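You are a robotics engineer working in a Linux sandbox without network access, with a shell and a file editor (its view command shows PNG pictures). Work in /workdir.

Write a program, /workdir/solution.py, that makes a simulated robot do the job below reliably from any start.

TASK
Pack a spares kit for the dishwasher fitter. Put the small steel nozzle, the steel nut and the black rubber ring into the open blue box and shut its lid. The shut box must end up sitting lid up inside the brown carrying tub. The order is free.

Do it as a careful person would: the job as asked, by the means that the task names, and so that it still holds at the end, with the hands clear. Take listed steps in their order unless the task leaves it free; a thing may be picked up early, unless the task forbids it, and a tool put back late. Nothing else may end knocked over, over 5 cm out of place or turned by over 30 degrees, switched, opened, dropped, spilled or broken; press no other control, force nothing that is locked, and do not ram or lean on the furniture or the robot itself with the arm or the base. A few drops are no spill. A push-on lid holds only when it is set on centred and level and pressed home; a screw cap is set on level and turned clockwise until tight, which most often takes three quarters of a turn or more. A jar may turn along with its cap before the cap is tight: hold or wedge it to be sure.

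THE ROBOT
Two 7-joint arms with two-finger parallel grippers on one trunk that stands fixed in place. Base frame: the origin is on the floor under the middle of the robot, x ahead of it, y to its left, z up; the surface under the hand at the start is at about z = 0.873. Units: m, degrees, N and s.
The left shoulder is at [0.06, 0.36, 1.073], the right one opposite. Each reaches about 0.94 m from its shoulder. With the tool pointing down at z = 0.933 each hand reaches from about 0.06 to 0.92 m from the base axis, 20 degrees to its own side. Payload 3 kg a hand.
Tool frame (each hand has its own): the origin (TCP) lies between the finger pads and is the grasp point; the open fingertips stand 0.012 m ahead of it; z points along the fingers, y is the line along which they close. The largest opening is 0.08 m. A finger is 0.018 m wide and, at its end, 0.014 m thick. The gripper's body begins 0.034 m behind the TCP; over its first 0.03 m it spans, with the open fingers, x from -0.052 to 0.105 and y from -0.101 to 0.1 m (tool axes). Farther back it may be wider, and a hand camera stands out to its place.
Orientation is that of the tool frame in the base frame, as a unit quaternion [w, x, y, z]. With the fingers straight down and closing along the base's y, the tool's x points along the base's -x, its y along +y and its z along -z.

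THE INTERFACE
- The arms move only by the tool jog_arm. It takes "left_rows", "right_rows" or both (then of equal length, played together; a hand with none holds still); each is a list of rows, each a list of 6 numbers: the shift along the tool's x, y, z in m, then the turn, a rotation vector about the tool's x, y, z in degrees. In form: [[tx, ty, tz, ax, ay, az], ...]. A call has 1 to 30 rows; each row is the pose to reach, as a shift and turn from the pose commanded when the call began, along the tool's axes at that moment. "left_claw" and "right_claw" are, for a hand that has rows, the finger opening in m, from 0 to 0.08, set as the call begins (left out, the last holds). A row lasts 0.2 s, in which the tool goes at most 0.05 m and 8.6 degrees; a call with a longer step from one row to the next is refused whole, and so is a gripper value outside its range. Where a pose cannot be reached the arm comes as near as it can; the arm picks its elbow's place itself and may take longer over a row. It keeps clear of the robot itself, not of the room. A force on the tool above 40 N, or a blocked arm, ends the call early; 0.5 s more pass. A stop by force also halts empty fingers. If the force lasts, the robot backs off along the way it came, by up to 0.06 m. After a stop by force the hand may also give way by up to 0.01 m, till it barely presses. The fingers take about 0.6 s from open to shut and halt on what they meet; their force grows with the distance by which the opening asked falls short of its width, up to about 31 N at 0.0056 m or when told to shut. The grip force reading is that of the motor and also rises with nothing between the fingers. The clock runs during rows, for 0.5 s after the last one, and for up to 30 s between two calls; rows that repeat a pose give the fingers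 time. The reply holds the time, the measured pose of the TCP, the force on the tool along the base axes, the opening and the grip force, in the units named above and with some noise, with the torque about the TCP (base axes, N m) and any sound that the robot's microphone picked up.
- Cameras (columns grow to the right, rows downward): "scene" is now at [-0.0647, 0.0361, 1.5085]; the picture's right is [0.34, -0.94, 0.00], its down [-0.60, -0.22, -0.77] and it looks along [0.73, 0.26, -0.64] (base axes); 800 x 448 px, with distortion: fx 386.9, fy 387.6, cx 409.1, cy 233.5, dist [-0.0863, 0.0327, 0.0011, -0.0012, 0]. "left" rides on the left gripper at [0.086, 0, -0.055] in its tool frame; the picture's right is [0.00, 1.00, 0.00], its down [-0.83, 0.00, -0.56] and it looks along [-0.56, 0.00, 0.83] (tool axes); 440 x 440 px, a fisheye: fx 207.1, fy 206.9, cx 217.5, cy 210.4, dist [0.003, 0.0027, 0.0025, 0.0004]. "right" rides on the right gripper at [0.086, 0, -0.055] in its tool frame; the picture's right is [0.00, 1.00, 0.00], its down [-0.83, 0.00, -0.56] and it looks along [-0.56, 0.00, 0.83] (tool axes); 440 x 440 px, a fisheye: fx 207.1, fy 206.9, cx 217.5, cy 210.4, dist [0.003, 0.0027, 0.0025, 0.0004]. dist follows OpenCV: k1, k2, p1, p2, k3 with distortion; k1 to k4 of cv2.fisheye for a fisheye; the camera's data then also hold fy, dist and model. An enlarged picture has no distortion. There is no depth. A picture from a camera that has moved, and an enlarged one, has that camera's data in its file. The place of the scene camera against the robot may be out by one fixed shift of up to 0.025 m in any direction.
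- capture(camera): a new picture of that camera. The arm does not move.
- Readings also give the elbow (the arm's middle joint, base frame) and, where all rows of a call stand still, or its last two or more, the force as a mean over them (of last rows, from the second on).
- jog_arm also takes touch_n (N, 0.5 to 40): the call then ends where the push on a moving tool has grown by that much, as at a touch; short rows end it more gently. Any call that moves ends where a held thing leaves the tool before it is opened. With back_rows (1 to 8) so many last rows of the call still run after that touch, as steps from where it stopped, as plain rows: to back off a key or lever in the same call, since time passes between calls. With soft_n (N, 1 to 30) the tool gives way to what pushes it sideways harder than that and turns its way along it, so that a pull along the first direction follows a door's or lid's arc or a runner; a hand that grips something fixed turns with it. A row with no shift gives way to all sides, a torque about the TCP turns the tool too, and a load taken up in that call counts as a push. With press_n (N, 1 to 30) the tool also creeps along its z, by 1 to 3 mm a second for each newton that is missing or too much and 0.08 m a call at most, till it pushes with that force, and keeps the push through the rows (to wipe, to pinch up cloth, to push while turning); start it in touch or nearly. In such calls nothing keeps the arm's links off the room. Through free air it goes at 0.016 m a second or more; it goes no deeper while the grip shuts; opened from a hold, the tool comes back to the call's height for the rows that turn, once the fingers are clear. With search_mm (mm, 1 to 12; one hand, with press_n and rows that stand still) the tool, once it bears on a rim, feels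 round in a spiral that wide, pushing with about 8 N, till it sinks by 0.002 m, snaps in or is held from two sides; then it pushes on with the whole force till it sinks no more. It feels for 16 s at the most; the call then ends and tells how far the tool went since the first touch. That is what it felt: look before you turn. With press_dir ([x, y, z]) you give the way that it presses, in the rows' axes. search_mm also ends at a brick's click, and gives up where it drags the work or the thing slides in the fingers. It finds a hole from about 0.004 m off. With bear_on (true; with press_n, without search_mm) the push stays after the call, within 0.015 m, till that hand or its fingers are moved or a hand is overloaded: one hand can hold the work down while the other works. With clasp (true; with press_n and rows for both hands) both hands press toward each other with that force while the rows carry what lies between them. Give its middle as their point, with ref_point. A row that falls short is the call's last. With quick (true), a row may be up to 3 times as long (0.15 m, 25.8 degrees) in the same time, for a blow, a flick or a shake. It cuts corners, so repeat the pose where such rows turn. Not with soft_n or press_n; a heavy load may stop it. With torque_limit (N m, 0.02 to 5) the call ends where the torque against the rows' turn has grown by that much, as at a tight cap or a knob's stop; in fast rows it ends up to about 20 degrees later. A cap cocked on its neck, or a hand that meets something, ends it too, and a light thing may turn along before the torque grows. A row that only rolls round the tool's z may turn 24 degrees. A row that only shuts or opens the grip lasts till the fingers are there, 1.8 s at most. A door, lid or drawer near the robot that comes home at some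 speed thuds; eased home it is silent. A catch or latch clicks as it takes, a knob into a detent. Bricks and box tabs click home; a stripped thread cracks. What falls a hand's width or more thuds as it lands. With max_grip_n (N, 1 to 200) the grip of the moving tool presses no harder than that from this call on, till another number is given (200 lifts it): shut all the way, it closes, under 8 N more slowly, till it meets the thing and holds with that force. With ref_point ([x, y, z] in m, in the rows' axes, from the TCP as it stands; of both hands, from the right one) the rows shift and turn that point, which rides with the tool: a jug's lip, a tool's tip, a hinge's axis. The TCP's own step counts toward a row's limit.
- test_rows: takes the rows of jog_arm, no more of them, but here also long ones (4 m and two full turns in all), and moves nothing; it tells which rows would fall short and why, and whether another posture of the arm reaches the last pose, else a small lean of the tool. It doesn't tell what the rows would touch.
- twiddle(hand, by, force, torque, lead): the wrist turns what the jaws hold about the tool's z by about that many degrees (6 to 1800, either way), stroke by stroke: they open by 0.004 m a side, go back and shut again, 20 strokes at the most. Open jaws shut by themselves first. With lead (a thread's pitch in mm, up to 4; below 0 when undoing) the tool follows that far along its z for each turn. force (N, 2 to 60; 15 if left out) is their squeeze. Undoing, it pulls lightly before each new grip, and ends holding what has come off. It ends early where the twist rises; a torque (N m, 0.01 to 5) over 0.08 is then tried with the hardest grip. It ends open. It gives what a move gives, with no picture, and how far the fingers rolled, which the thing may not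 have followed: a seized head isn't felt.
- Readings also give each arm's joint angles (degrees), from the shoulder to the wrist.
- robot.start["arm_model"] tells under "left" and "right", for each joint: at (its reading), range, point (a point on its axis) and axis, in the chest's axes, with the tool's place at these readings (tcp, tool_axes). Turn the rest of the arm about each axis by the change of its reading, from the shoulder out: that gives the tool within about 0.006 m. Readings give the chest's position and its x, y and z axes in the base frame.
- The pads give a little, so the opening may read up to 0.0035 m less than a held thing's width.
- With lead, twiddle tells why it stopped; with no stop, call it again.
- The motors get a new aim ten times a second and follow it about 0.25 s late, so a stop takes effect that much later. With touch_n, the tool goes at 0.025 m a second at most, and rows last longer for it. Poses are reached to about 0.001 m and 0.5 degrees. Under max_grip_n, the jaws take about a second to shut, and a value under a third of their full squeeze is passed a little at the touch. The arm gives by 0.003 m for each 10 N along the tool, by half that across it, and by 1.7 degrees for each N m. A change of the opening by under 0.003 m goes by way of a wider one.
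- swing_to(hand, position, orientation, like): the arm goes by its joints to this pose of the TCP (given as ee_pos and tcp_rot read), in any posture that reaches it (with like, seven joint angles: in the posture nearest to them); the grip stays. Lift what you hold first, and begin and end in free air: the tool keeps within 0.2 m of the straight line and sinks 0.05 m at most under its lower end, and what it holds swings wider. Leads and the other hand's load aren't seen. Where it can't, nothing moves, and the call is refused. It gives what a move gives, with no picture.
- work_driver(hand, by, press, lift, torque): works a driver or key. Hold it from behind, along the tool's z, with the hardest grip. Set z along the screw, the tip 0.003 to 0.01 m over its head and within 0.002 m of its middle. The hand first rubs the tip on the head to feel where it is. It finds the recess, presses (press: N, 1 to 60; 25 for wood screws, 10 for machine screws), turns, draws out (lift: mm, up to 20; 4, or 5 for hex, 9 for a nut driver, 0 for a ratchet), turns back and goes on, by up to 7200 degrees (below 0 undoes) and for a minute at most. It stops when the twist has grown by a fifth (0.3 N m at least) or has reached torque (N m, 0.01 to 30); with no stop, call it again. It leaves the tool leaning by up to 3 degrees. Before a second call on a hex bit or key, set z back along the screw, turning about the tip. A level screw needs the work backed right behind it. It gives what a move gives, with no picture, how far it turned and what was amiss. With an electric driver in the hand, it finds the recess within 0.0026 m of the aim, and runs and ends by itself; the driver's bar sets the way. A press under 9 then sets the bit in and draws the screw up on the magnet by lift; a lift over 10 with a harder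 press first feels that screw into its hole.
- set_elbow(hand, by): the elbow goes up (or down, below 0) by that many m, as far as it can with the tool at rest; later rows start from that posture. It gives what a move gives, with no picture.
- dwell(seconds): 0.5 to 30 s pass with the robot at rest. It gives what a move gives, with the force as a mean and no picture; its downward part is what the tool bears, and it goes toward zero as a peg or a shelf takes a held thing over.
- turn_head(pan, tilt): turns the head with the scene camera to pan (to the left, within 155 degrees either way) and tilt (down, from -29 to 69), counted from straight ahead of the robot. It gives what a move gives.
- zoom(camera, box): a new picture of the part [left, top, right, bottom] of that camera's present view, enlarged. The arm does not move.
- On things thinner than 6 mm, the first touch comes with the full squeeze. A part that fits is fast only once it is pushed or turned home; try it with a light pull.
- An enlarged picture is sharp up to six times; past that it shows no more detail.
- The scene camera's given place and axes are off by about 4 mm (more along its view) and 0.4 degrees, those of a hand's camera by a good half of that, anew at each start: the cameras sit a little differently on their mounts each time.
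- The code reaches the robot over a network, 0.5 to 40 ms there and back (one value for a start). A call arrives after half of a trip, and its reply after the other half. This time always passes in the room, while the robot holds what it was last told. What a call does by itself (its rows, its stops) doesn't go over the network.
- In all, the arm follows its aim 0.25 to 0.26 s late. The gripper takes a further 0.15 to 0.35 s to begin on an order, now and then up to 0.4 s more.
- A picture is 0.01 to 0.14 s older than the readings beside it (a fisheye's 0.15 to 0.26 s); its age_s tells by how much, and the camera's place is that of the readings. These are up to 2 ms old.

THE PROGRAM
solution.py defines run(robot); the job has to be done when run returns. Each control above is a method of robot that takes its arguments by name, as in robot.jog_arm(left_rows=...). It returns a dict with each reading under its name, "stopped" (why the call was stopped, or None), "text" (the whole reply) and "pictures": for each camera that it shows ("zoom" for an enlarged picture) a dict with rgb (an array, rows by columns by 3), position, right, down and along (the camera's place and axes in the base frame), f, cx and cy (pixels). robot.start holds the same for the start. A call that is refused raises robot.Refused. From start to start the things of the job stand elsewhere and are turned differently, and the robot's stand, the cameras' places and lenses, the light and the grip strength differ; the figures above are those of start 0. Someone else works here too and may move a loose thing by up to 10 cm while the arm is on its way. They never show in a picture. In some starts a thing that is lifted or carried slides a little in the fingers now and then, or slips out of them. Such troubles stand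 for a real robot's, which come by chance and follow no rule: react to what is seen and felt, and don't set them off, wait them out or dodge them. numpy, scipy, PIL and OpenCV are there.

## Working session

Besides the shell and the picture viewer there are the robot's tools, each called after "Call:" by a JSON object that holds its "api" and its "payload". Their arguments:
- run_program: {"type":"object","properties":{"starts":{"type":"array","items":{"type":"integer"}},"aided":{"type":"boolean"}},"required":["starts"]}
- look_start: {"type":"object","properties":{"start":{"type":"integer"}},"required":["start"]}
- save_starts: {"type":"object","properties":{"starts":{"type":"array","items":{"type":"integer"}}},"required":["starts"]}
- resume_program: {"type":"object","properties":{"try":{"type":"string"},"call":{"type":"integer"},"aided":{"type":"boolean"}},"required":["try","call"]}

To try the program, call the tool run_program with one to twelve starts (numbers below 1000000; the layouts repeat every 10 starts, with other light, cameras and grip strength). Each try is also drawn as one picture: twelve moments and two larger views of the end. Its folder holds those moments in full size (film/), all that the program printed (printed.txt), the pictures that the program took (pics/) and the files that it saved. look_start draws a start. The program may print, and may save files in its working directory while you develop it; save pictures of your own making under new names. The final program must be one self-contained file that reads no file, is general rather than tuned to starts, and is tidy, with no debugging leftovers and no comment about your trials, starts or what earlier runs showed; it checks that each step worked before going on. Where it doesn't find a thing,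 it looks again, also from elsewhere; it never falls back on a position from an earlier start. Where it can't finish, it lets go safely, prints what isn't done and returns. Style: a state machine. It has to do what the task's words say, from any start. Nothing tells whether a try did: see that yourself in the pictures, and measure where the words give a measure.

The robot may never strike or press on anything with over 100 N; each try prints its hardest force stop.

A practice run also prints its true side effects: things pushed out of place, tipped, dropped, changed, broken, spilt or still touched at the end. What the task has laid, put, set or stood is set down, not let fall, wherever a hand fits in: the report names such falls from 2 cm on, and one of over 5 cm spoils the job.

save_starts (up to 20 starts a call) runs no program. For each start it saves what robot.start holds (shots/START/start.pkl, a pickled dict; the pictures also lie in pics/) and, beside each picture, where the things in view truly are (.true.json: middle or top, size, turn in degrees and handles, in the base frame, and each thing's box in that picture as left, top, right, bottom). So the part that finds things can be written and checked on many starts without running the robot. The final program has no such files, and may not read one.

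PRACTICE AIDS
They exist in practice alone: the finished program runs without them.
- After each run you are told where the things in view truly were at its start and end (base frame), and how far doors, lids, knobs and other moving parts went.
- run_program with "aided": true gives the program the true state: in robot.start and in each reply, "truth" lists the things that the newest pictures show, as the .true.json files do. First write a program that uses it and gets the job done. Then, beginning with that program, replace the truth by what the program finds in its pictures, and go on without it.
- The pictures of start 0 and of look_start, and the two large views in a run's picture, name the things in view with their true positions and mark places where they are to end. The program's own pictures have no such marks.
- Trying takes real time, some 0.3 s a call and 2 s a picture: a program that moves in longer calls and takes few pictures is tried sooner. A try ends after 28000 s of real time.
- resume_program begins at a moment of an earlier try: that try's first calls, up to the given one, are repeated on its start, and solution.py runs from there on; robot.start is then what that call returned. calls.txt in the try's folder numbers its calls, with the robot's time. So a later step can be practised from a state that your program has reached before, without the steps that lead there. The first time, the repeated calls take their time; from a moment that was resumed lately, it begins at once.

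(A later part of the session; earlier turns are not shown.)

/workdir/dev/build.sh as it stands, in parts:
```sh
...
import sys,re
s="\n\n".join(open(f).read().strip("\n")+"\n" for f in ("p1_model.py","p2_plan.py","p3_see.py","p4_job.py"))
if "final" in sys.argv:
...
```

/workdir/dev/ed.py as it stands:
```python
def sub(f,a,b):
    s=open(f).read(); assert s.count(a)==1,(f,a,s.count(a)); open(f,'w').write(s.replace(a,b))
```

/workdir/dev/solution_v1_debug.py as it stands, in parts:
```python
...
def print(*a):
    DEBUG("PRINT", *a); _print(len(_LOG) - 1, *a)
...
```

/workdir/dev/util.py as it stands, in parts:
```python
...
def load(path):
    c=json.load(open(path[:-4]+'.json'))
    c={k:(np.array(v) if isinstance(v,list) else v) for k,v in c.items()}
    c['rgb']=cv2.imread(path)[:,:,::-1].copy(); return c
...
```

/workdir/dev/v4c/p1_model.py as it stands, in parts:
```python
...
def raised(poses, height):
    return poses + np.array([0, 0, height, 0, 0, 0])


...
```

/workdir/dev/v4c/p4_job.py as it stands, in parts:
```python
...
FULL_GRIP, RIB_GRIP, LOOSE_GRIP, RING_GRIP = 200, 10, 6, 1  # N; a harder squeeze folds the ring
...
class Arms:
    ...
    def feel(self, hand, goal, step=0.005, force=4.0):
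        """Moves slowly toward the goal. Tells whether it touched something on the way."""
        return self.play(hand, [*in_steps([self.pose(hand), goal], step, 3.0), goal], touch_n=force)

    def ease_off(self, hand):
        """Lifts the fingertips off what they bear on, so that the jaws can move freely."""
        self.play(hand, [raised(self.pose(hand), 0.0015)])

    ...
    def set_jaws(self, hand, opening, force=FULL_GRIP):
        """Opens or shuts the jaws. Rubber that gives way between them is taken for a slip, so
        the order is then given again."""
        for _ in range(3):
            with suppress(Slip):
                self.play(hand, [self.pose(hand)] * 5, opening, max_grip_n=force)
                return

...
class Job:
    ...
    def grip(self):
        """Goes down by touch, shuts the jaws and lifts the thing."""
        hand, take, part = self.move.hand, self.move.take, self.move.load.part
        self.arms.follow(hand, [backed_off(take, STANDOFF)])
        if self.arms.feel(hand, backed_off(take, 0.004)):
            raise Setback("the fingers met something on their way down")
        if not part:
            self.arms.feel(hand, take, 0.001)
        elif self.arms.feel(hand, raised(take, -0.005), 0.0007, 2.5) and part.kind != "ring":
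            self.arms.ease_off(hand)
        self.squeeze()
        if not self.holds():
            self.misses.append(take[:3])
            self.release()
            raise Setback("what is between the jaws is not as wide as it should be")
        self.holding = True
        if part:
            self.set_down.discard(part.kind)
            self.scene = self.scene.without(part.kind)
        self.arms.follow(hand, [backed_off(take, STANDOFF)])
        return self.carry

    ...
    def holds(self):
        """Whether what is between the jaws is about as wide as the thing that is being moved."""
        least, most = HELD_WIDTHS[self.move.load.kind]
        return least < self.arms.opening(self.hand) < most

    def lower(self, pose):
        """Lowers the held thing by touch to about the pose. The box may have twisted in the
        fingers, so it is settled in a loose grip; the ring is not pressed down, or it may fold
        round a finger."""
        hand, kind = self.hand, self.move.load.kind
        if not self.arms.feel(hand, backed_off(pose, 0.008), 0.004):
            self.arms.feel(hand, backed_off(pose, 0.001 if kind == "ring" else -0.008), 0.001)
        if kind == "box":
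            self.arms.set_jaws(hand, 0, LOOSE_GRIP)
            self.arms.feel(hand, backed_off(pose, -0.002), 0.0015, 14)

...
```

```bash
cd /workdir/runs; python - <<'P'
import glob,re,numpy as np
# heights at which the fingertips touched in the grip state
res=[]
for d in sorted(glob.glob('04[349]_start*')):
    L=open(d+'/trace.txt').read().split('\n'); st='';mv=None
    for l in L:
        if l.startswith('STATE'): st=l[6:]
        if l.startswith('move'):
            w=l.split(); nums=[np.array(x.split(),float) for x in re.findall(r'\[([^\]]*)\]',l)]; mv=(w[2],nums[0])
        if st=='grip' and 'as much as' in l and mv[0]!='box':
            n=re.findall(r'\[([^\]]*)\]',l); z=float(n[0].split()[2])
            res.append((mv[0],round((z-mv[1][2])*1000), mv[1][5], n[1]))
import collections
print(collections.Counter((a,b) for a,b,c,d in res))
P
grep -B6 -A12 "STATE put_down" 049_start94/trace.txt | head -60 | cut -c1-220
```

```text
Counter({('ring', -1): 38, ('nut', -1): 36, ('nozzle', -1): 35, ('ring', 0): 4, ('nozzle', 0): 1})
   34 96.200 r [0.640 -0.234 0.908 89.7 8.5 -0.057] F [0.7, 0.0, 0.5] w 0.029 0.100  
   35 97.900 r [0.639 -0.234 0.903 89.7 8.5 -0.057] F [0.1, -0.2, 0.6] w 0.029 0.000  
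   36 100.100 r [0.639 -0.234 0.903 89.7 8.1 0.023] F [-0.6, 0.4, 0.0] w 0.003 34.000  
   37 101.800 r [0.649 -0.234 0.961 89.3 8.9 0.051] F [-0.2, -0.1, -2.6] w 0.003 34.100  
STATE carry
   38 107.600 r [0.626 -0.197 0.964 -60.1 9.0 0.032] F [0.2, 0.0, -2.9] w 0.003 34.400  
STATE put_down
   39 108.700 r [0.626 -0.197 0.962 -60.1 8.5 -0.099] F [-0.3, 0.9, -4.0] w 0.003 34.400  
   40 111.400 r [0.632 -0.195 0.927 -59.7 8.4 0.070] F [0.2, 0.3, -0.4] w 0.000 26.400 stopped in row 11 (right hand): the force on the tool changed by as much as was asked; the commanded 
   41 112.900 r [0.632 -0.195 0.927 -59.7 8.4 0.170] F [0.5, 0.7, 0.4] w 0.000 26.100  
   42 115.200 r [0.633 -0.195 0.927 -60.1 9.0 0.032] F [0.0, -1.0, 4.1] w 0.000 26.400 stopped in row 9 (right hand): the force on the tool changed by as much as was asked; the commanded  
PRINT put_down: the thing didn't come to stand at the height of its place
STATE recover
   43 116.700 r [0.633 -0.194 0.926 -60.2 8.5 -0.250] F [0.4, 0.1, 5.2] w 0.000 26.400  
   44 dwell 
   45 122.400 r [0.625 -0.198 0.984 -60.1 8.3 -0.215] F [-0.5, 0.1, 0.0] w 0.000 26.500  
   46 127.600 r [0.291 -0.522 1.270 0.114 0.115 0.229] F [-0.9, 0.5, 0.3] w 0.000 26.300  
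   47 129.500 r [0.291 -0.522 1.270 0.114 0.115 0.229] F [0.2, -0.7, 0.3] w 0.030 0.100  
STATE survey
--
   79 196.100 r [0.516 -0.461 0.945 59.9 -0.057 -0.099] F [0.2, -0.4, -0.1] w 0.033 1.500  
STATE carry
   80 200.800 r [0.668 -0.124 0.954 54.7 0.049 -0.154] F [-0.3, 0.2, 0.3] w 0.033 1.800  
   81 201.800 r [0.669 -0.126 0.951 54.7 0.151 -0.207] F [0.0, -0.2, -0.5] w 0.033 1.100  
   82 capture 
box 0.039 [0.697 -0.156 0.873 299.6] 105.000
STATE put_down
   83 203.400 r [0.669 -0.126 0.951 54.7 -0.151 0.207] F [0.0, -0.4, 0.7] w 0.033 1.100  
   84 206.900 r [0.668 -0.127 0.898 54.7 -0.151 0.207] F [-1.6, 0.3, -0.4] w 0.033 2.000  
   85 209.100 r [0.668 -0.127 0.891 54.7 0.102 -0.053] F [-0.5, -0.1, -1.2] w 0.033 1.900  
   86 209.800 r [0.669 -0.127 0.893 54.7 0.151 -0.207] F [-0.8, -0.8, 0.3] w 0.033 1.300  
   87 211.800 r [0.669 -0.127 0.893 54.7 0.151 -0.207] F [0.4, 0.2, 0.2] w 0.058 0.000  
   88 213.300 r [0.669 -0.128 0.954 54.7 0.151 -0.207] F [0.2, 0.6, 0.7] w 0.058 0.000  
STATE inspect
   89 217.100 r [0.679 -0.083 1.240 89.9 -0.000 0.162] F [-0.1, 0.7, -0.3] w 0.058 0.000  
   90 capture 
box 0.019 [0.697 -0.158 0.873 299.7] 105.000 0.194 [0.727 -0.140 0.873 300.0] 85.000 0.294 [0.748 -0.129 0.873 300.3] 75.000 0.390 [0.767 -0.117 0.873 299.3] 65.000 0.499 [0.697 -0.154 0.873 299.1] 0.000
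   91 zoom [141, 26, 273, 157]
tile [0.697 -0.158 0.877] ring 0.810 [0.670 -0.127] nut 0.590 [0.670 -0.127]
--
   102 242.000 r [0.495 -0.394 0.946 29.8 0.170 0.192] F [0.1, 0.4, -0.5] w 0.028 34.100  
STATE carry
   103 246.000 r [0.712 -0.204 0.953 29.8 -0.281 -0.163] F [0.0, 0.1, 0.3] w 0.028 33.700  
   104 246.900 r [0.713 -0.207 0.950 29.7 -0.052 0.251] F [-0.2, -0.1, -0.6] w 0.028 33.700  
   105 capture 
box 0.075 [0.696 -0.156 0.873 299.6] 105.000
STATE put_down
   106 248.500 r [0.712 -0.205 0.950 29.7 0.134 -0.391] F [-0.1, 0.4, -0.5] w 0.028 34.000  
   107 251.800 r [0.712 -0.204 0.900 29.7 0.029 0.111] F [-0.2, -0.3, 0.4] w 0.028 33.800  
   108 254.900 r [0.713 -0.204 0.891 29.7 0.029 0.111] F [-0.1, -0.8, 0.5] w 0.028 33.500 stopped in row 13 (right hand): the force on the tool changed by as much as was asked; the commanded 
   109 255.600 r [0.713 -0.204 0.892 29.7 0.029 0.111] F [0.0, 0.0, -1.1] w 0.028 34.000  
   110 257.600 r [0.713 -0.204 0.892 29.2 0.029 0.111] F [-0.7, -1.0, -0.1] w 0.036 0.000  
   111 259.100 r [0.712 -0.205 0.953 29.2 0.029 0.111] F [0.0, 0.3, -0.1] w 0.036 0.100  
STATE inspect
   112 263.700 r [0.680 -0.084 1.240 90.3 0.081 0.081] F [-0.3, 0.1, 0.1] w 0.036 0.100  
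   113 capture 
box 0.031 [0.697 -0.158 0.873 299.7] 105.000 0.209 [0.728 -0.140 0.873 300.4] 85.000 0.296 [0.750 -0.128 0.873 300.6] 75.000 0.384 [0.767 -0.118 0.873 300.1] 65.000 0.519 [0.698 -0.157 0.873 301.2] 0.000
   114 zoom [142, 25, 275, 157]
tile [0.697 -0.158 0.877] ring 0.808 [0.670 -0.127] ring 0.563 [0.714 -0.206] nut 0.574 [0.670 -0.127] nut 0.733 [0.713 -0.205] nut~ 0.337 [0.713 -0.205] nozzle~ 0.337 [0.713 -0.205]
--
```

```bash
cd /workdir/runs; python - <<'P'
import pickle
for s,i in (('049_start90',79),('049_start95',78)):
    L=pickle.load(open(s+'/log.pkl','rb'))
    c,k,r=L[i]
    print(c,{a:(b if not isinstance(b,list) else (len(b),b[0],b[-1])) for a,b in k.items()})
    print(r['text'][:1500])
    print()
P
for f in 030_start49 032_start49 033_start49; do grep -h "passed its limit" $f/trace.txt | cut -c1-250; done
```

```text
jog_arm {'right_rows': (14, [-3.9606635233224725e-05, -0.00010954421712058848, 0.0006461538461538519, 0.0, 0.0, -2.7328566760003806e-16], [-0.0005148862580316439, -0.0014240748225678168, 0.008400000000000074, 0.0, 0.0, -3.552713678800501e-15]), 'touch_n': 2.5}
t: 183.9
left_ee_pos: [0.282, 0.519, 1.27]
left_tcp_rot: [-0.001, -0.001, 1.0, 0.0]
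left_contact_force: [0.2, 0.6, -0.6]
left_torque: [-0.04, -0.02, -0.01]
left_grip_width: 0.0578
left_finger_force: 0.0
left_joint angles: [-19.3, -49.9, -8.9, 130.9, -6.9, 98.6, -25.9]
left_elbow: [-0.1236, 0.3098, 1.3387]
right_ee_pos: [0.4157, -0.2118, 0.8852]
right_tcp_rot: [0.0, 0.0, 1.0, 0.0]
right_contact_force: [0.2, -0.1, 0.0]
right_torque: [0.03, -0.02, -0.01]
right_grip_width: 0.048
right_finger_force: 0.0
right_joint angles: [-4.7, -6.9, 28.8, 158.8, 7.2, 27.4, 17.5]
right_elbow: [0.0974, -0.323, 1.3952]
right joints allow a turn about the tool's z of: [140.0, -230.0]
chest position: [0.0, -0.0001, 1.0728]
chest axes: [[1.0, 0.0, 0.0], [0.0, 1.0, 0.0], [0.0, 0.0, 1.0]]
head pan, tilt: [1.4, 39.7]
stops so far: 1, the hardest at 40 N
stopped in row 9 (right hand): the force on the tool passed its limit at 40 N (the readings are from after the stop); the commanded pose is now the measured one

jog_arm {'right_rows': (15, [-1.0777615661914809e-05, 2.001102596957554e-06, 0.0006714002950694317, -0.001500197594330725, -0.011477299829308566, -0.008168187869807199], [-0.00015088661926662315, 2.8015436357240843e-05, 0.009399604130972489, -0.02115160675242585, -0.16066240398051376, -0.11432723673448764]), 'touch_n': 2.5}
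t: 168.7
left_ee_pos: [0.2884, 0.5201, 1.2711]
left_tcp_rot: [0.0, 0.0, 1.0, 0.0]
left_contact_force: [0.4, -0.4, -0.1]
left_torque: [-0.01, 0.0, -0.02]
left_grip_width: 0.0801
left_finger_force: 0.0
left_joint angles: [-31.5, -47.9, -2.0, 130.4, -1.5, 97.5, -33.0]
left_elbow: [-0.0957, 0.268, 1.3467]
right_ee_pos: [0.53, -0.3049, 0.8855]
right_tcp_rot: [-0.001, -0.608, 0.794, -0.001]
right_contact_force: [-0.3, 0.0, 0.3]
right_torque: [0.05, 0.02, 0.02]
right_grip_width: 0.0421
right_finger_force: 0.1
right_joint angles: [-24.0, 7.2, 29.9, 142.5, -7.3, 31.5, -62.9]
right_elbow: [0.1774, -0.3653, 1.3789]
right joints allow a turn about the tool's z of: [180.0, -180.0]
chest position: [-0.0, 0.0001, 1.0731]
chest axes: [[1.0, 0.0, 0.0], [0.0, 1.0, 0.0], [0.0, 0.0, 1.0]]
head pan, tilt: [4.7, 50.1]
stops so far: 1, the hardest at 40 N
stopped in row 10 (right hand): the force on the tool passed its limit at 40 N (the readings are from after the stop); the commanded pose is now the measured one

   5 98.600 r [0.630 -0.186 0.891 35.2 -8.2 0.568] F [-0.4, 0.6, 2.4] w 0.050 0.100 stopped in row 5 (right hand): the force on the tool passed its limit at 40 N (the readings are from 
   156 381.300 r [0.537 -0.455 0.887 -18.9 0.013 -12.0] F [-0.4, 0.7, -0.2] w 0.052 0.000 stopped in row 1 (right hand): the force on the tool passed its limit at 40 N (the readings are from 
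   144 325.700 r [0.543 -0.458 0.887 -18.6 -0.011 -12.0] F [-0.3, -0.4, 0.0] w 0.070 0.200 stopped in row 11 (right hand): the force on the tool passed its limit at 40 N (the readings are fro 
```

```bash
cd /workdir/dev; python - <<'P'
import sys; sys.path.insert(0,'.')
from ed import sub
sub('p4_job.py','''        """Goes down by touch, shuts the jaws and lifts the thing."""
''','''        """Goes down by touch, shuts the jaws and lifts the thing. The ring is so flat that the
        fingertips have to go right down to the surface."""
''')
sub('p4_job.py','''        elif self.arms.feel(hand, raised(take, -0.005), 0.0007, 2.5) and part.kind != "ring":
            self.arms.ease_off(hand)
''','''        elif part.kind == "ring":
            self.arms.feel(hand, raised(take, -0.005), 0.0007, 2.5)
        elif self.arms.feel(hand, raised(take, 0.001), 0.001):
            self.arms.ease_off(hand)
''')
sub('p4_job.py','''        if kind == "box":
            self.arms.set_jaws(hand, 0, LOOSE_GRIP)
''','''        if kind == "box" and self.holds():
            self.arms.set_jaws(hand, 0, LOOSE_GRIP)
''')
P
./build.sh
```

```text
(no output)
```

Call:
{"api": "run_program", "payload": {"starts": [98]}}

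```text
start 98: the program ran to its end; ended at 286 s after 125 calls; force stops 0; side effects: none; picture: runs/050_start98/film.png
truly, at the start (base frame, m): rinse nozzle middle [0.439, -0.297, 0.885], turned -9.0 degrees; lunch box middle [0.632, -0.222, 0.894], turned 78.0 degrees; wash arm nut middle [0.626, -0.466, 0.881], turned -144.0 degrees; drain seal middle [0.792, -0.39, 0.876], turned 177.0 degrees; clearing tub middle [0.69, 0.2, 0.938], turned -98.0 degrees; lunch box lid middle [0.522, -0.2, 0.983], turned to 105.0 degrees (shut 0.0, open 105.0); levelling foot middle [0.724, -0.607, 0.894], turned -90.0 degrees
truly, at the end (base frame, m): rinse nozzle middle [0.747, 0.18, 0.894], turned -18.0 degrees; lunch box middle [0.687, 0.181, 0.899], turned -8.0 degrees; wash arm nut middle [0.732, 0.152, 0.89], turned 128.0 degrees; drain seal middle [0.647, 0.165, 0.885], turned 74.0 degrees; clearing tub middle [0.69, 0.2, 0.938], turned -98.0 degrees; lunch box lid middle [0.687, 0.179, 0.945], turned to -0.0 degrees (shut 0.0, open 105.0)
truly, parts that move: lunch box lid turns from 0 (shut) to 105 (open) degrees: 105 at the start, -0 to 105 on the way, -0 at the end
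125 The kit is packed, shut and in the tub.
cpu 45 pics 31
```

```bash
cd /workdir/dev; mkdir -p v4d; cp p1_model.py p2_plan.py p3_see.py p4_job.py v4d/; ./build.sh final; cd ..; wc -l solution.py; grep -n "DEBUG\|open(\|pickle\|truth" solution.py; awk 'length>100' solution.py | wc -l; python -m pyflakes solution.py 2>&1 | head; cat dev/p3_see.py
```

```text
1723 solution.py
0
python3.13: No module named pyflakes
# ---------------------------------------------------------------------------------------------
# Seeing
# ---------------------------------------------------------------------------------------------

FIELD_OF_VIEW = np.radians(57)  # from a hand camera's axis
BODY_EDGE = np.radians(66)  # from the fingers' direction; beyond it lies the gripper's body
WORST_MISFIT = 0.17
GRAIN, PATCH_MARGIN = 0.0008, 0.035
LEAST_LUMP = 0.22

# The circles that an upright thing shows: radius, height, and a weight that is above zero where
# the circle is darker inside than outside.
CIRCLES = {
    "ring": [(0.0135, 0.002, -1), (0.024, 0.002, 1)],
    "nut": [(0.015, 0.007, -2), (0.008, 0.015, -1), (0.019, 0.006, 0.5)],
    "nozzle": [(0.002, 0.024, 1), (0.007, 0.0225, -1), (0.0105, 0.0055, -1), (0.014, 0.005, 0.5)],
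    "foot": [(0.022, 0.004, 1), (0.016, 0.018, 1), (0.0085, 0.019, -1), (0.0045, 0.042, -0.5)]}


def ramp(values, low, high):
    return np.clip((values - low) / (high - low), 0, 1)


class View:
    """A picture of a hand camera, with the colours taken against the gripper's white body."""

    def __init__(self, picture, pose, opening, white=None):
        self.picture, self.eye = picture, np.array(picture["position"])
        self.axes = np.array([picture["right"], picture["down"], picture["along"]]).T
        self.lens = picture["dist"] if picture.get("model") == "fisheye" else None
        self.focal = np.array([picture["f"], picture.get("fy", picture["f"])])
        self.centre = np.array([picture["cx"], picture["cy"]]) - 0.5
        rgb = picture["rgb"].astype(np.float32)
        self.shape = rgb.shape[:2]
        rays = self.rays(np.moveaxis(np.indices(self.shape)[::-1], 0, -1))
        x, _, z = np.moveaxis(rays @ tool_axes(pose), -1, 0)
        lean, off_axis = np.arctan2(-x, z), np.arccos(np.clip(rays @ self.axes[:, 2], -1, 1))
        if white is None:
            white = np.median(rgb[(lean > BODY_EDGE + 0.2) & (off_axis < FIELD_OF_VIEW)], axis=0)
        self.white = white
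        self.usable = (off_axis < FIELD_OF_VIEW) & (lean < BODY_EDGE)
        for side in (1, -1):
            finger = np.array(list(product((-0.011, 0.011), (-0.002, 0.017), (0.013, -0.01)))
                              + list(product((-0.013, 0.013), (0.004, 0.03), (-0.02, -0.036))))
            finger = (finger + [0, opening / 2, 0]) * [1, side, 1]
            self.usable &= self.silhouette([pose[:3] + finger @ tool_axes(pose).T]) == 0
        self.grey = (rgb / white).mean(axis=2).astype(np.float32)
        smooth = cv2.GaussianBlur(rgb, (0, 0), 0.8)
        red, green, blue = np.moveaxis(np.log(smooth / white + 0.02), -1, 0)
        self.blue = (ramp(blue - red, 0.15, 0.45) * self.usable).astype(np.float32)
        self.brown = (ramp(red - green, 0.13, 0.21) * self.usable).astype(np.float32)

    def bent(self, angle):
        """How the fisheye stretches an angle from its axis."""
        return 1 + sum(k * np.minimum(angle, 1.2) ** (2 * n + 2) for n, k in enumerate(self.lens))

    def pixels(self, points):
        local = (points - self.eye) @ self.axes
        flat, depth = local[..., :2], local[..., 2:]
        if self.lens is None:
            return self.centre + self.focal * flat / np.maximum(depth, 1e-3)
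        angle = np.arctan2(np.linalg.norm(flat, axis=-1, keepdims=True), depth)
        return self.centre + self.focal * unit(flat) * angle * self.bent(angle)

    def rays(self, pixels):
        flat = (pixels - self.centre) / self.focal
        radius = np.linalg.norm(flat, axis=-1, keepdims=True)
        angle = np.arctan(radius) if self.lens is None else radius / self.bent(radius)
        return np.concatenate([unit(flat) * np.sin(angle), np.cos(angle)], axis=-1) @ self.axes.T

    def place(self, pixels, z):
        """Where the pixels' rays meet the level z."""
        rays = self.rays(pixels)
        return self.eye + rays * (z - self.eye[2]) / np.minimum(rays[..., 2:], -1e-3)

    def silhouette(self, solids, onto=None):
        """A mask of the pixels that convex solids cover, each given by points of its hull."""
        mask = np.zeros(self.shape, np.uint8) if onto is None else onto
        for points in solids:
            rays = unit(points - self.eye)
            middle = unit(rays.mean(axis=0))
            across = unit(np.cross(middle, self.axes[:, 0]))
            plane = np.array([across, np.cross(middle, across)])
            flat = rays @ plane.T / (1 + rays @ middle)[:, None]
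            flat /= np.maximum(1 - dot(flat, flat), 0.01)
            hull = points[cv2.convexHull(flat.astype(np.float32), returnPoints=False)[:, 0]]
            edge = np.linspace(hull, np.roll(hull, -1, axis=0), 6, endpoint=False, axis=1)
            corners = np.clip(self.pixels(edge.reshape(-1, 3)), -2000, 2000)
            cv2.fillPoly(mask, [np.round(16 * corners).astype(np.int32)], 1, shift=4)
        return mask


def misfit(evidence, solids, mirrored):
    """The pixels that the solids get wrong, as a share of those that they should cover. The
    steel counter mirrors what stands on it, so the colour may also show in the mirror image."""
    mirror = [points * [1, 1, -1] + 2 * COUNTER_Z * UP for points in solids] if mirrored else []
    wrong = total = 0.0
    for view, coloured, plain, amount in evidence:
        mask = view.silhouette(solids)
        wrong += cv2.mean(plain, mask)[0] * cv2.countNonZero(mask)
        view.silhouette(mirror, onto=mask)
        wrong += amount - cv2.mean(coloured, mask)[0] * cv2.countNonZero(mask)
        total += amount
    return wrong / (total + 1)


def descend(cost, guess, steps, tries):
    """The least cost near the guess, and where it is."""
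    guess, steps = np.array(guess, float), np.array(steps, float)
    found = optimize.minimize(lambda x: cost(guess + x * steps), 0 * guess, method="Nelder-Mead",
                              options={"initial_simplex": np.eye(len(guess) + 1, len(guess), -1),
                                       "maxfev": tries, "xatol": 0.01, "fatol": 1e-4})
    return found.fun, guess + found.x * steps


def fit_stance(evidence, shape, guesses, mirrored):
    """The least misfit of a shape near any of the guessed stances, and its stance there."""
    def stance(free):
        return np.insert(free, 2, guesses[0][2])

    def cost(free):
        return misfit(evidence, [to_world(stance(free), solid) for solid in shape], mirrored)

    rough = [descend(cost, np.delete(guess, 2), [0.04, 0.04, 15], 50) for guess in guesses]
    least, best = descend(cost, min(rough, key=lambda fit: fit[0])[1], [0.008, 0.008, 3], 100)
    return least, stance(best)


def middle_of(views, colours, z):
    """Roughly where the coloured thing is, or None if the pictures hardly show the colour."""
    places = np.vstack([view.place(np.argwhere(colour > 0.9)[:, ::-1], z)
                        for view, colour in zip(views, colours)])
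    return np.median(places, axis=0) if len(places) > 500 else None


def find_tub(views, guess=None):
    """The tub's stance, near the guess or anywhere; None if the pictures don't show it."""
    middle = middle_of(views, [view.brown for view in views], COUNTER_Z + TUB_HEIGHT / 2)
    if middle is None:
        return None
    evidence = [(view, view.brown, (view.usable - view.brown) * (1 - view.blue), view.brown.sum())
                for view in views]
    foot = outline(TUB_RIM, TUB_FLOOR_INSET, 0, 0.03)
    shape = [np.vstack([foot, outline(TUB_RIM, 0, TUB_HEIGHT, 0.02)])]
    anywhere = [[*middle[:2], COUNTER_Z, yaw] for yaw in range(0, 180, 45)]
    cost, stance = fit_stance(evidence, shape, anywhere if guess is None else [guess], True)
    DEBUG("tub", cost, stance)
    return stance if cost < WORST_MISFIT else None


def find_box(views, tub, guess=None, lids=LID_ANGLES):
    """The box's stance, near the guess or anywhere, and which of these angles its lid has;
    None if the pictures don't show it."""
    middle = middle_of(views, [view.blue for view in views], COUNTER_Z + BOX_HEIGHT)
    if middle is None:
        return None
    in_tub = inside_tub(tub, middle if guess is None else guess)
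    mouth = [to_world(tub, outline(TUB_RIM, TUB_FLANGE, TUB_HEIGHT, 0.02))]
    evidence = []
    for view in views:
        hidden = view.brown * (1 - view.silhouette(mouth)) if in_tub else view.brown
        plain = (view.usable - view.blue) * (1 - hidden)
        evidence.append((view, view.blue, plain, view.blue.sum()))
    anywhere = [[*middle[:2], COUNTER_Z + TUB_FLOOR * in_tub, yaw] for yaw in range(0, 360, 45)]
    fits = []
    for lid in lids:
        guesses = [fits[-1][1]] if fits and lid else anywhere if guess is None else [guess]
        fits.append((*fit_stance(evidence, box_points(lid, 0.012), guesses, not in_tub), lid))
    DEBUG("box", *[x for f in fits for x in f])
    cost, stance, lid = min(fits, key=lambda fit: fit[0])
    return (stance, lid) if cost < WORST_MISFIT else None


def find_lip(views):
    """The x of the inner edge of the counter's front lip. It is found together with the lip's
    bright front edge and the dark line of the rail at the back."""
    xs = np.arange(0.2, 1.1, 0.002)
    slopes = []
    for view in views:
        grid = np.meshgrid(xs, view.eye[1] + np.arange(-0.15, 0.15, 0.004),
                           [COUNTER_Z + LIP_HEIGHT], indexing="ij")
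        pixels = view.pixels(np.concatenate(grid, axis=-1)).astype(np.float32)
        grey = cv2.remap(view.grey, pixels, None, cv2.INTER_LINEAR)
        bare = cv2.remap(view.usable - view.blue - view.brown, pixels, None, cv2.INTER_LINEAR) > 0.5
        slopes.append(np.ma.array(np.gradient(np.log(grey + 0.03), axis=0), mask=~bare))
    slope = np.clip(np.ma.median(np.ma.hstack(slopes), axis=1).filled(0), -0.2, 0.2)
    edges = {-LIP_WIDTH: 1, 0: -1, LIP_TO_RAIL - 0.008: -1, LIP_TO_RAIL + 0.008: 1}
    return xs[np.argmax(sum(sign * np.interp(xs + at, xs, slope) for at, sign in edges.items()))]


def blurred(image, spread):
    return cv2.GaussianBlur(image, (0, 0), spread / GRAIN)


class Patch:
    """A level square round a point, as a view shows it, redrawn as if seen from straight above."""

    def __init__(self, view, middle, half):
        steps = np.arange(-half - PATCH_MARGIN, half + PATCH_MARGIN, GRAIN)
        offsets = np.concatenate(np.meshgrid(steps, steps, [0.0], indexing="ij"), axis=-1)
        self.points = middle + offsets
        self.eye = (view.eye - self.points[0, 0]) / GRAIN
        self.pixels = view.pixels(self.points).astype(np.float32)
        self.usable = ((np.abs(offsets).max(axis=2) < half + 0.01)
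                       & (self.redrawn(view.usable.astype(np.float32)) > 0.5))
        grey = self.redrawn(cv2.GaussianBlur(view.grey, (0, 0), 0.9), cv2.BORDER_REPLICATE)
        self.light = np.log(grey + 0.03)
        self.coloured = self.redrawn(view.blue + view.brown)
        slopes = np.array(np.gradient(blurred(self.light, 0.00056)))
        self.edges = slopes / (np.hypot(*slopes) + 0.024)

    def redrawn(self, image, border=cv2.BORDER_CONSTANT):
        return cv2.remap(image, self.pixels, None, cv2.INTER_LINEAR, borderMode=border)

    def swell(self, height):
        """How much larger a thing at this height looks than one on the level."""
        return self.eye[2] / (self.eye[2] - height / GRAIN)

    def at_height(self, image, height):
        """The image redrawn so that what is at this height lies over its own place."""
        swell = self.swell(height)
        warp = np.column_stack([swell * np.eye(2), (1 - swell) * self.eye[1::-1]])
        flags = cv2.INTER_LINEAR | cv2.WARP_INVERSE_MAP
        return cv2.warpAffine(image, warp, image.shape, flags=flags)

    def circle(self, radius, height):
        """For each place, how well the edges follow a circle over it: 1 if it is darker inside all
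        round, -1 if it is brighter."""
        radius = radius * self.swell(height) / GRAIN
        offsets = np.indices((2 * int(radius) + 7,) * 2) - int(radius) - 3
        distance = np.hypot(*offsets) + 1e-9
        band = np.exp(-0.65 * (distance - radius) ** 2)
        return self.at_height(sum(cv2.filter2D(edges, -1, band / band.sum() * offset / distance)
                                  for edges, offset in zip(self.edges, offsets)), height)

    def lumps(self):
        """For each place, how much brighter it is than the darkest bit of its surroundings on
        every side, unless it is blue or brown: bare steel shows so, however it lies."""
        light, reach = blurred(self.light, 0.0015), int(0.02 / GRAIN)
        sides = []
        for angle in np.radians(range(0, 360, 30)):
            ends = reach + np.outer((0.01, 0.019), (np.cos(angle), np.sin(angle))) / GRAIN
            spoke = np.zeros((2 * reach + 1,) * 2, np.uint8)
            sides.append(cv2.erode(light, cv2.line(spoke, *np.round(ends).astype(int).tolist(), 1)))
        brighter = blurred(self.light, 0.005) - np.max(sides, axis=0)
        return brighter * (1 - blurred(self.coloured, 0.003))

    def middle_of_lump(self, place):
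        for _ in range(4):
            distance = np.linalg.norm(self.points - place, axis=2)
            outside = np.median(self.light[(0.016 < distance) & (distance < 0.02)])
            bright = ramp(self.light - outside, 0.05, 0.22)
            weights = bright * (distance < 0.016) + 1e-3 * (distance < 0.002)
            place = np.tensordot(weights, self.points, 2) / weights.sum()
        return place

    def peaks(self, scores, least):
        """The scores and places of the best spots."""
        found = (scores == ndimage.maximum_filter(scores, 25)) & (scores > least) & self.usable
        return zip(scores[found], self.points[found])


def sight_upright(view, scene, middle, half, least):
    """All that looks like an upright small thing in a square, as pairs of score and thing."""
    patch = Patch(view, middle, half)
    sightings = []
    for kind, circles in CIRCLES.items():
        scores = sum(weight * patch.circle(radius, height) for radius, height, weight in circles)
        for score, place in patch.peaks(scores / np.abs(circles)[:, 2].sum(), least):
            place = view.place(view.pixels(place), scene.level(place))
            sightings.append((score, Thing(kind, place, *SIZES[kind])))
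    return sightings


def sight_fallen(view, scene, middle, half):
    """All that may be a fallen nut or nozzle in a square, with scores below any upright thing's."""
    patch = Patch(view, middle, half)
    sightings = []
    for score, place in patch.peaks(patch.lumps(), LEAST_LUMP):
        lift = FALLEN_SIZE[1] / 2
        pixel = view.pixels(patch.middle_of_lump(place))
        place = view.place(pixel, scene.level(place) + lift) - lift * UP
        sightings += [(min(score / 2, 0.4), Thing(kind, place, *FALLEN_SIZE, upright=False))
                      for kind in ("nut", "nozzle")]
    return sightings


def likeliest(sightings):
    """The best sighting of each kind, where no better one takes up its place."""
    things = []
    for _, thing in sorted(sightings, key=lambda sighting: -sighting[0]):
        if all(thing.kind != other.kind and np.linalg.norm(thing.place - other.place)
               > 0.7 * (thing.radius + other.radius) for other in things):
            things.append(thing)
    return things
```

Call:
{"api": "run_program", "payload": {"starts": [99,100,101,102,103,104,105,106,107,108,109,110]}}

```text
start 99: the program ran to its end; ended at 326 s after 135 calls; force stops 0; side effects: none; picture: runs/051_start99/film.png
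truly, at the start (base frame, m): rinse nozzle middle [0.468, -0.004, 0.885], turned -125.0 degrees; lunch box middle [0.668, -0.237, 0.894], turned -145.0 degrees; wash arm nut middle [0.474, -0.185, 0.881], turned 169.0 degrees; drain seal middle [0.543, -0.45, 0.876], turned -25.0 degrees; clearing tub middle [0.537, 0.293, 0.938], turned -89.0 degrees; lunch box lid middle [0.733, -0.328, 0.983], turned to 105.0 degrees (shut 0.0, open 105.0); levelling foot middle [0.674, -0.471, 0.894], turned -90.0 degrees
truly, at the end (base frame, m): rinse nozzle middle [0.554, 0.294, 0.894], turned 57.0 degrees; lunch box middle [0.534, 0.294, 0.899], turned -178.0 degrees; wash arm nut middle [0.593, 0.317, 0.89], turned 129.0 degrees; drain seal middle [0.494, 0.303, 0.885], turned -61.0 degrees; clearing tub middle [0.537, 0.293, 0.938], turned -89.0 degrees; lunch box lid middle [0.534, 0.297, 0.945], turned to -0.0 degrees (shut 0.0, open 105.0)
truly, parts that move: lunch box lid turns from 0 (shut) to 105 (open) degrees: 105 at the start, -0 to 105 on the way, -0 at the end
The kit is packed, shut and in the tub.

start 100: the program ran to its end; ended at 492 s after 199 calls; force stops 0; side effects: none; picture: runs/051_start100/film.png
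truly, at the start (base frame, m): rinse nozzle middle [0.512, 0.023, 0.885], turned 102.0 degrees; lunch box middle [0.647, -0.067, 0.894], turned 114.0 degrees; wash arm nut middle [0.416, -0.21, 0.881], turned -173.0 degrees; drain seal middle [0.445, -0.27, 0.876], turned 76.0 degrees; clearing tub middle [0.65, 0.35, 0.938], turned -86.0 degrees; lunch box lid middle [0.545, -0.112, 0.983], turned to 105.0 degrees (shut 0.0, open 105.0)
truly, at the end (base frame, m): rinse nozzle middle [0.634, 0.369, 0.894], turned 47.0 degrees; lunch box middle [0.654, 0.349, 0.899], turned -176.0 degrees; wash arm nut middle [0.593, 0.367, 0.89], turned -127.0 degrees; drain seal middle [0.694, 0.355, 0.885], turned 33.0 degrees; clearing tub middle [0.65, 0.351, 0.938], turned -86.0 degrees; lunch box lid middle [0.654, 0.352, 0.945], turned to -0.0 degrees (shut 0.0, open 105.0)
truly, parts that move: lunch box lid turns from 0 (shut) to 105 (open) degrees: 105 at the start, -0 to 105 on the way, -0 at the end
reach: the box or its lid is not where it should be
The kit is packed, shut and in the tub.

start 101: the program ran to its end; ended at 445 s after 188 calls; force stops 0; side effects: none; picture: runs/051_start101/film.png
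truly, at the start (base frame, m): rinse nozzle middle [0.554, -0.099, 0.885], turned -155.0 degrees; lunch box middle [0.744, -0.11, 0.894], turned 53.0 degrees; wash arm nut middle [0.556, -0.351, 0.881], turned -78.0 degrees; drain seal middle [0.748, -0.417, 0.876], turned -98.0 degrees; clearing tub middle [0.634, 0.369, 0.938], turned 179.0 degrees; lunch box lid middle [0.655, -0.043, 0.983], turned to 105.0 degrees (shut 0.0, open 105.0)
truly, at the end (base frame, m): rinse nozzle middle [0.679, 0.45, 0.894], turned -164.0 degrees; lunch box middle [0.648, 0.37, 0.899], turned -91.0 degrees; wash arm nut middle [0.692, 0.414, 0.89], turned 112.0 degrees; drain seal middle [0.668, 0.322, 0.885], turned -150.0 degrees; clearing tub middle [0.634, 0.369, 0.938], turned 179.0 degrees; lunch box lid middle [0.646, 0.37, 0.945], turned to -0.0 degrees (shut 0.0, open 105.0)
truly, parts that move: lunch box lid turns from 0 (shut) to 105 (open) degrees: 105 at the start, -0 to 105 on the way, -0 at the end
inspect: the box or its lid is not where it should be
The kit is packed, shut and in the tub.

start 102: the program ran to its end; ended at 288 s after 124 calls; force stops 0; side effects: none; picture: runs/051_start102/film.png
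truly, at the start (base frame, m): rinse nozzle middle [0.47, 0.05, 0.885], turned -171.0 degrees; lunch box middle [0.718, -0.005, 0.894], turned -68.0 degrees; wash arm nut middle [0.538, -0.097, 0.881], turned 72.0 degrees; drain seal middle [0.632, -0.299, 0.876], turned 143.0 degrees; clearing tub middle [0.666, 0.424, 0.938], turned -74.0 degrees; lunch box lid middle [0.821, 0.037, 0.983], turned to 105.0 degrees (shut 0.0, open 105.0)
truly, at the end (base frame, m): rinse nozzle middle [0.723, 0.329, 0.894], turned 91.0 degrees; lunch box middle [0.693, 0.327, 0.899], turned -164.0 degrees; wash arm nut middle [0.741, 0.364, 0.89], turned -27.0 degrees; drain seal middle [0.655, 0.326, 0.885], turned 49.0 degrees; clearing tub middle [0.666, 0.424, 0.938], turned -74.0 degrees; lunch box lid middle [0.692, 0.329, 0.945], turned to -0.0 degrees (shut 0.0, open 105.0)
truly, parts that move: lunch box lid turns from 0 (shut) to 105 (open) degrees: 105 at the start, -0 to 105 on the way, -0 at the end
The kit is packed, shut and in the tub.

start 103: the program ran to its end; ended at 311 s after 132 calls; force stops 0; side effects: none; picture: runs/051_start103/film.png
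truly, at the start (base frame, m): rinse nozzle middle [0.388, -0.007, 0.885], turned -129.0 degrees; lunch box middle [0.685, -0.115, 0.894], turned 44.0 degrees; wash arm nut middle [0.453, -0.111, 0.881], turned 1.0 degrees; drain seal middle [0.586, -0.39, 0.876], turned 72.0 degrees; clearing tub middle [0.555, 0.333, 0.938], turned -107.0 degrees; lunch box lid middle [0.607, -0.034, 0.983], turned to 105.0 degrees (shut 0.0, open 105.0); levelling foot middle [0.674, -0.444, 0.894], turned -90.0 degrees
truly, at the end (base frame, m): rinse nozzle middle [0.535, 0.316, 0.894], turned 163.0 degrees; lunch box middle [0.553, 0.336, 0.899], turned -17.0 degrees; wash arm nut middle [0.504, 0.34, 0.89], turned 89.0 degrees; drain seal middle [0.594, 0.317, 0.885], turned 15.0 degrees; clearing tub middle [0.555, 0.333, 0.938], turned -107.0 degrees; lunch box lid middle [0.552, 0.333, 0.945], turned to -0.0 degrees (shut 0.0, open 105.0)
truly, parts that move: lunch box lid turns from 0 (shut) to 105 (open) degrees: 105 at the start, -0 to 105 on the way, -0 at the end
The kit is packed, shut and in the tub.

start 104: the program ran to its end; ended at 383 s after 154 calls; force stops 0; side effects: none; picture: runs/051_start104/film.png
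truly, at the start (base frame, m): rinse nozzle middle [0.547, -0.06, 0.885], turned -16.0 degrees; lunch box middle [0.572, -0.234, 0.894], turned 89.0 degrees; wash arm nut middle [0.494, -0.395, 0.881], turned 139.0 degrees; drain seal middle [0.517, -0.46, 0.876], turned -174.0 degrees; clearing tub middle [0.547, 0.247, 0.938], turned -87.0 degrees; lunch box lid middle [0.46, -0.232, 0.983], turned to 105.0 degrees (shut 0.0, open 105.0)
truly, at the end (base frame, m): rinse nozzle middle [0.566, 0.25, 0.894], turned -3.0 degrees; lunch box middle [0.543, 0.246, 0.899], turned 3.0 degrees; wash arm nut middle [0.593, 0.237, 0.89], turned -159.0 degrees; drain seal middle [0.503, 0.234, 0.885], turned -120.0 degrees; clearing tub middle [0.547, 0.247, 0.938], turned -87.0 degrees; lunch box lid middle [0.543, 0.243, 0.945], turned to -0.0 degrees (shut 0.0, open 105.0)
truly, parts that move: lunch box lid turns from 0 (shut) to 105 (open) degrees: 105 at the start, -0 to 105 on the way, -0 at the end
The kit is packed, shut and in the tub.

start 105: the program ran to its end; ended at 370 s after 157 calls; force stops 0; side effects: none; picture: runs/051_start105/film.png
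truly, at the start (base frame, m): rinse nozzle middle [0.53, -0.303, 0.885], turned 146.0 degrees; lunch box middle [0.764, -0.236, 0.894], turned 103.0 degrees; wash arm nut middle [0.487, -0.205, 0.881], turned -70.0 degrees; drain seal middle [0.591, -0.456, 0.876], turned -135.0 degrees; clearing tub middle [0.585, 0.318, 0.938], turned -105.0 degrees; lunch box lid middle [0.655, -0.261, 0.983], turned to 105.0 degrees (shut 0.0, open 105.0)
truly, at the end (base frame, m): rinse nozzle middle [0.584, 0.397, 0.894], turned -78.0 degrees; lunch box middle [0.591, 0.339, 0.899], turned -105.0 degrees; wash arm nut middle [0.564, 0.285, 0.89], turned 80.0 degrees; drain seal middle [0.619, 0.363, 0.885], turned -31.0 degrees; clearing tub middle [0.585, 0.318, 0.938], turned -105.0 degrees; lunch box lid middle [0.588, 0.34, 0.945], turned to -0.0 degrees (shut 0.0, open 105.0)
truly, parts that move: lunch box lid turns from 0 (shut) to 105 (open) degrees: 105 at the start, -0 to 105 on the way, -0 at the end
carry: stopped in row 5 (right hand): the held thing left the tool; the commanded pose is now the measured one
The kit is packed, shut and in the tub.

start 106: the program ran to its end; ended at 300 s after 129 calls; force stops 0; side effects: none; picture: runs/051_start106/film.png
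truly, at the start (base frame, m): rinse nozzle middle [0.574, -0.425, 0.885], turned 12.0 degrees; lunch box middle [0.685, -0.26, 0.894], turned 84.0 degrees; wash arm nut middle [0.441, -0.189, 0.881], turned 0.0 degrees; drain seal middle [0.807, -0.416, 0.876], turned -78.0 degrees; clearing tub middle [0.655, 0.159, 0.938], turned 86.0 degrees; lunch box lid middle [0.574, -0.248, 0.983], turned to 105.0 degrees (shut 0.0, open 105.0)
truly, at the end (base frame, m): rinse nozzle middle [0.61, 0.167, 0.894], turned -30.0 degrees; lunch box middle [0.648, 0.159, 0.899], turned -3.0 degrees; wash arm nut middle [0.598, 0.136, 0.89], turned -83.0 degrees; drain seal middle [0.695, 0.149, 0.885], turned -29.0 degrees; clearing tub middle [0.655, 0.159, 0.938], turned 86.0 degrees; lunch box lid middle [0.648, 0.156, 0.945], turned to -0.0 degrees (shut 0.0, open 105.0)
truly, parts that move: lunch box lid turns from 0 (shut) to 105 (open) degrees: 105 at the start, -0 to 105 on the way, -0 at the end
The kit is packed, shut and in the tub.

start 107: the program ran to its end; ended at 332 s after 139 calls; force stops 0; side effects: none; picture: runs/051_start107/film.png
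truly, at the start (base frame, m): rinse nozzle middle [0.558, -0.194, 0.885], turned -77.0 degrees; lunch box middle [0.761, -0.211, 0.894], turned 177.0 degrees; wash arm nut middle [0.414, -0.145, 0.881], turned -167.0 degrees; drain seal middle [0.57, -0.423, 0.876], turned 85.0 degrees; clearing tub middle [0.624, 0.155, 0.938], turned -8.0 degrees; lunch box lid middle [0.756, -0.323, 0.983], turned to 105.0 degrees (shut 0.0, open 105.0); levelling foot middle [0.724, -0.556, 0.894], turned -90.0 degrees
truly, at the end (base frame, m): rinse nozzle middle [0.626, 0.174, 0.894], turned -91.0 degrees; lunch box middle [0.644, 0.151, 0.899], turned 172.0 degrees; wash arm nut middle [0.587, 0.179, 0.89], turned -133.0 degrees; drain seal middle [0.684, 0.156, 0.885], turned 30.0 degrees; clearing tub middle [0.624, 0.155, 0.938], turned -8.0 degrees; lunch box lid middle [0.645, 0.154, 0.945], turned to -0.0 degrees (shut 0.0, open 105.0)
truly, parts that move: lunch box lid turns from 0 (shut) to 105 (open) degrees: 105 at the start, -0 to 105 on the way, -0 at the end
The kit is packed, shut and in the tub.

start 108: the program ran to its end; ended at 291 s after 124 calls; force stops 0; side effects: none; picture: runs/051_start108/film.png
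truly, at the start (base frame, m): rinse nozzle middle [0.439, -0.297, 0.885], turned -9.0 degrees; lunch box middle [0.632, -0.222, 0.894], turned 78.0 degrees; wash arm nut middle [0.626, -0.466, 0.881], turned -145.0 degrees; drain seal middle [0.792, -0.39, 0.876], turned 177.0 degrees; clearing tub middle [0.69, 0.2, 0.938], turned -98.0 degrees; lunch box lid middle [0.522, -0.2, 0.983], turned to 105.0 degrees (shut 0.0, open 105.0)
truly, at the end (base frame, m): rinse nozzle middle [0.746, 0.173, 0.898], turned -22.0 degrees; lunch box middle [0.686, 0.179, 0.899], turned -8.0 degrees; wash arm nut middle [0.732, 0.15, 0.89], turned 123.0 degrees; drain seal middle [0.644, 0.163, 0.885], turned 73.0 degrees; clearing tub middle [0.69, 0.2, 0.938], turned -98.0 degrees; lunch box lid middle [0.686, 0.176, 0.945], turned to -0.0 degrees (shut 0.0, open 105.0)
truly, parts that move: lunch box lid turns from 0 (shut) to 105 (open) degrees: 105 at the start, -0 to 105 on the way, -0 at the end
The kit is packed, shut and in the tub.

start 109: the program ran to its end; ended at 309 s after 130 calls; force stops 0; side effects: none; picture: runs/051_start109/film.png
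truly, at the start (base frame, m): rinse nozzle middle [0.468, -0.004, 0.885], turned -125.0 degrees; lunch box middle [0.668, -0.237, 0.894], turned -145.0 degrees; wash arm nut middle [0.474, -0.185, 0.881], turned 169.0 degrees; drain seal middle [0.543, -0.45, 0.876], turned -25.0 degrees; clearing tub middle [0.537, 0.293, 0.938], turned -89.0 degrees; lunch box lid middle [0.733, -0.328, 0.983], turned to 105.0 degrees (shut 0.0, open 105.0)
truly, at the end (base frame, m): rinse nozzle middle [0.559, 0.3, 0.894], turned 50.0 degrees; lunch box middle [0.536, 0.295, 0.899], turned -179.0 degrees; wash arm nut middle [0.595, 0.319, 0.89], turned 129.0 degrees; drain seal middle [0.495, 0.304, 0.885], turned -61.0 degrees; clearing tub middle [0.537, 0.293, 0.938], turned -89.0 degrees; lunch box lid middle [0.536, 0.297, 0.945], turned to -0.0 degrees (shut 0.0, open 105.0)
truly, parts that move: lunch box lid turns from 0 (shut) to 105 (open) degrees: 105 at the start, -0 to 105 on the way, -0 at the end
The kit is packed, shut and in the tub.

start 110: the program ran to its end; ended at 375 s after 155 calls; force stops 0; side effects: none; picture: runs/051_start110/film.png
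truly, at the start (base frame, m): rinse nozzle middle [0.512, 0.023, 0.885], turned 102.0 degrees; lunch box middle [0.647, -0.067, 0.894], turned 114.0 degrees; wash arm nut middle [0.416, -0.21, 0.881], turned -173.0 degrees; drain seal middle [0.445, -0.27, 0.876], turned 76.0 degrees; clearing tub middle [0.65, 0.35, 0.938], turned -86.0 degrees; lunch box lid middle [0.545, -0.112, 0.983], turned to 105.0 degrees (shut 0.0, open 105.0)
truly, at the end (base frame, m): rinse nozzle middle [0.626, 0.385, 0.894], turned -62.0 degrees; lunch box middle [0.647, 0.372, 0.899], turned -86.0 degrees; wash arm nut middle [0.622, 0.427, 0.89], turned -54.0 degrees; drain seal middle [0.646, 0.332, 0.885], turned 163.0 degrees; clearing tub middle [0.65, 0.35, 0.938], turned -86.0 degrees; lunch box lid middle [0.644, 0.372, 0.945], turned to -0.0 degrees (shut 0.0, open 105.0)
truly, parts that move: lunch box lid turns from 0 (shut) to 105 (open) degrees: 105 at the start, -0 to 105 on the way, -0 at the end
The kit is packed, shut and in the tub.
```

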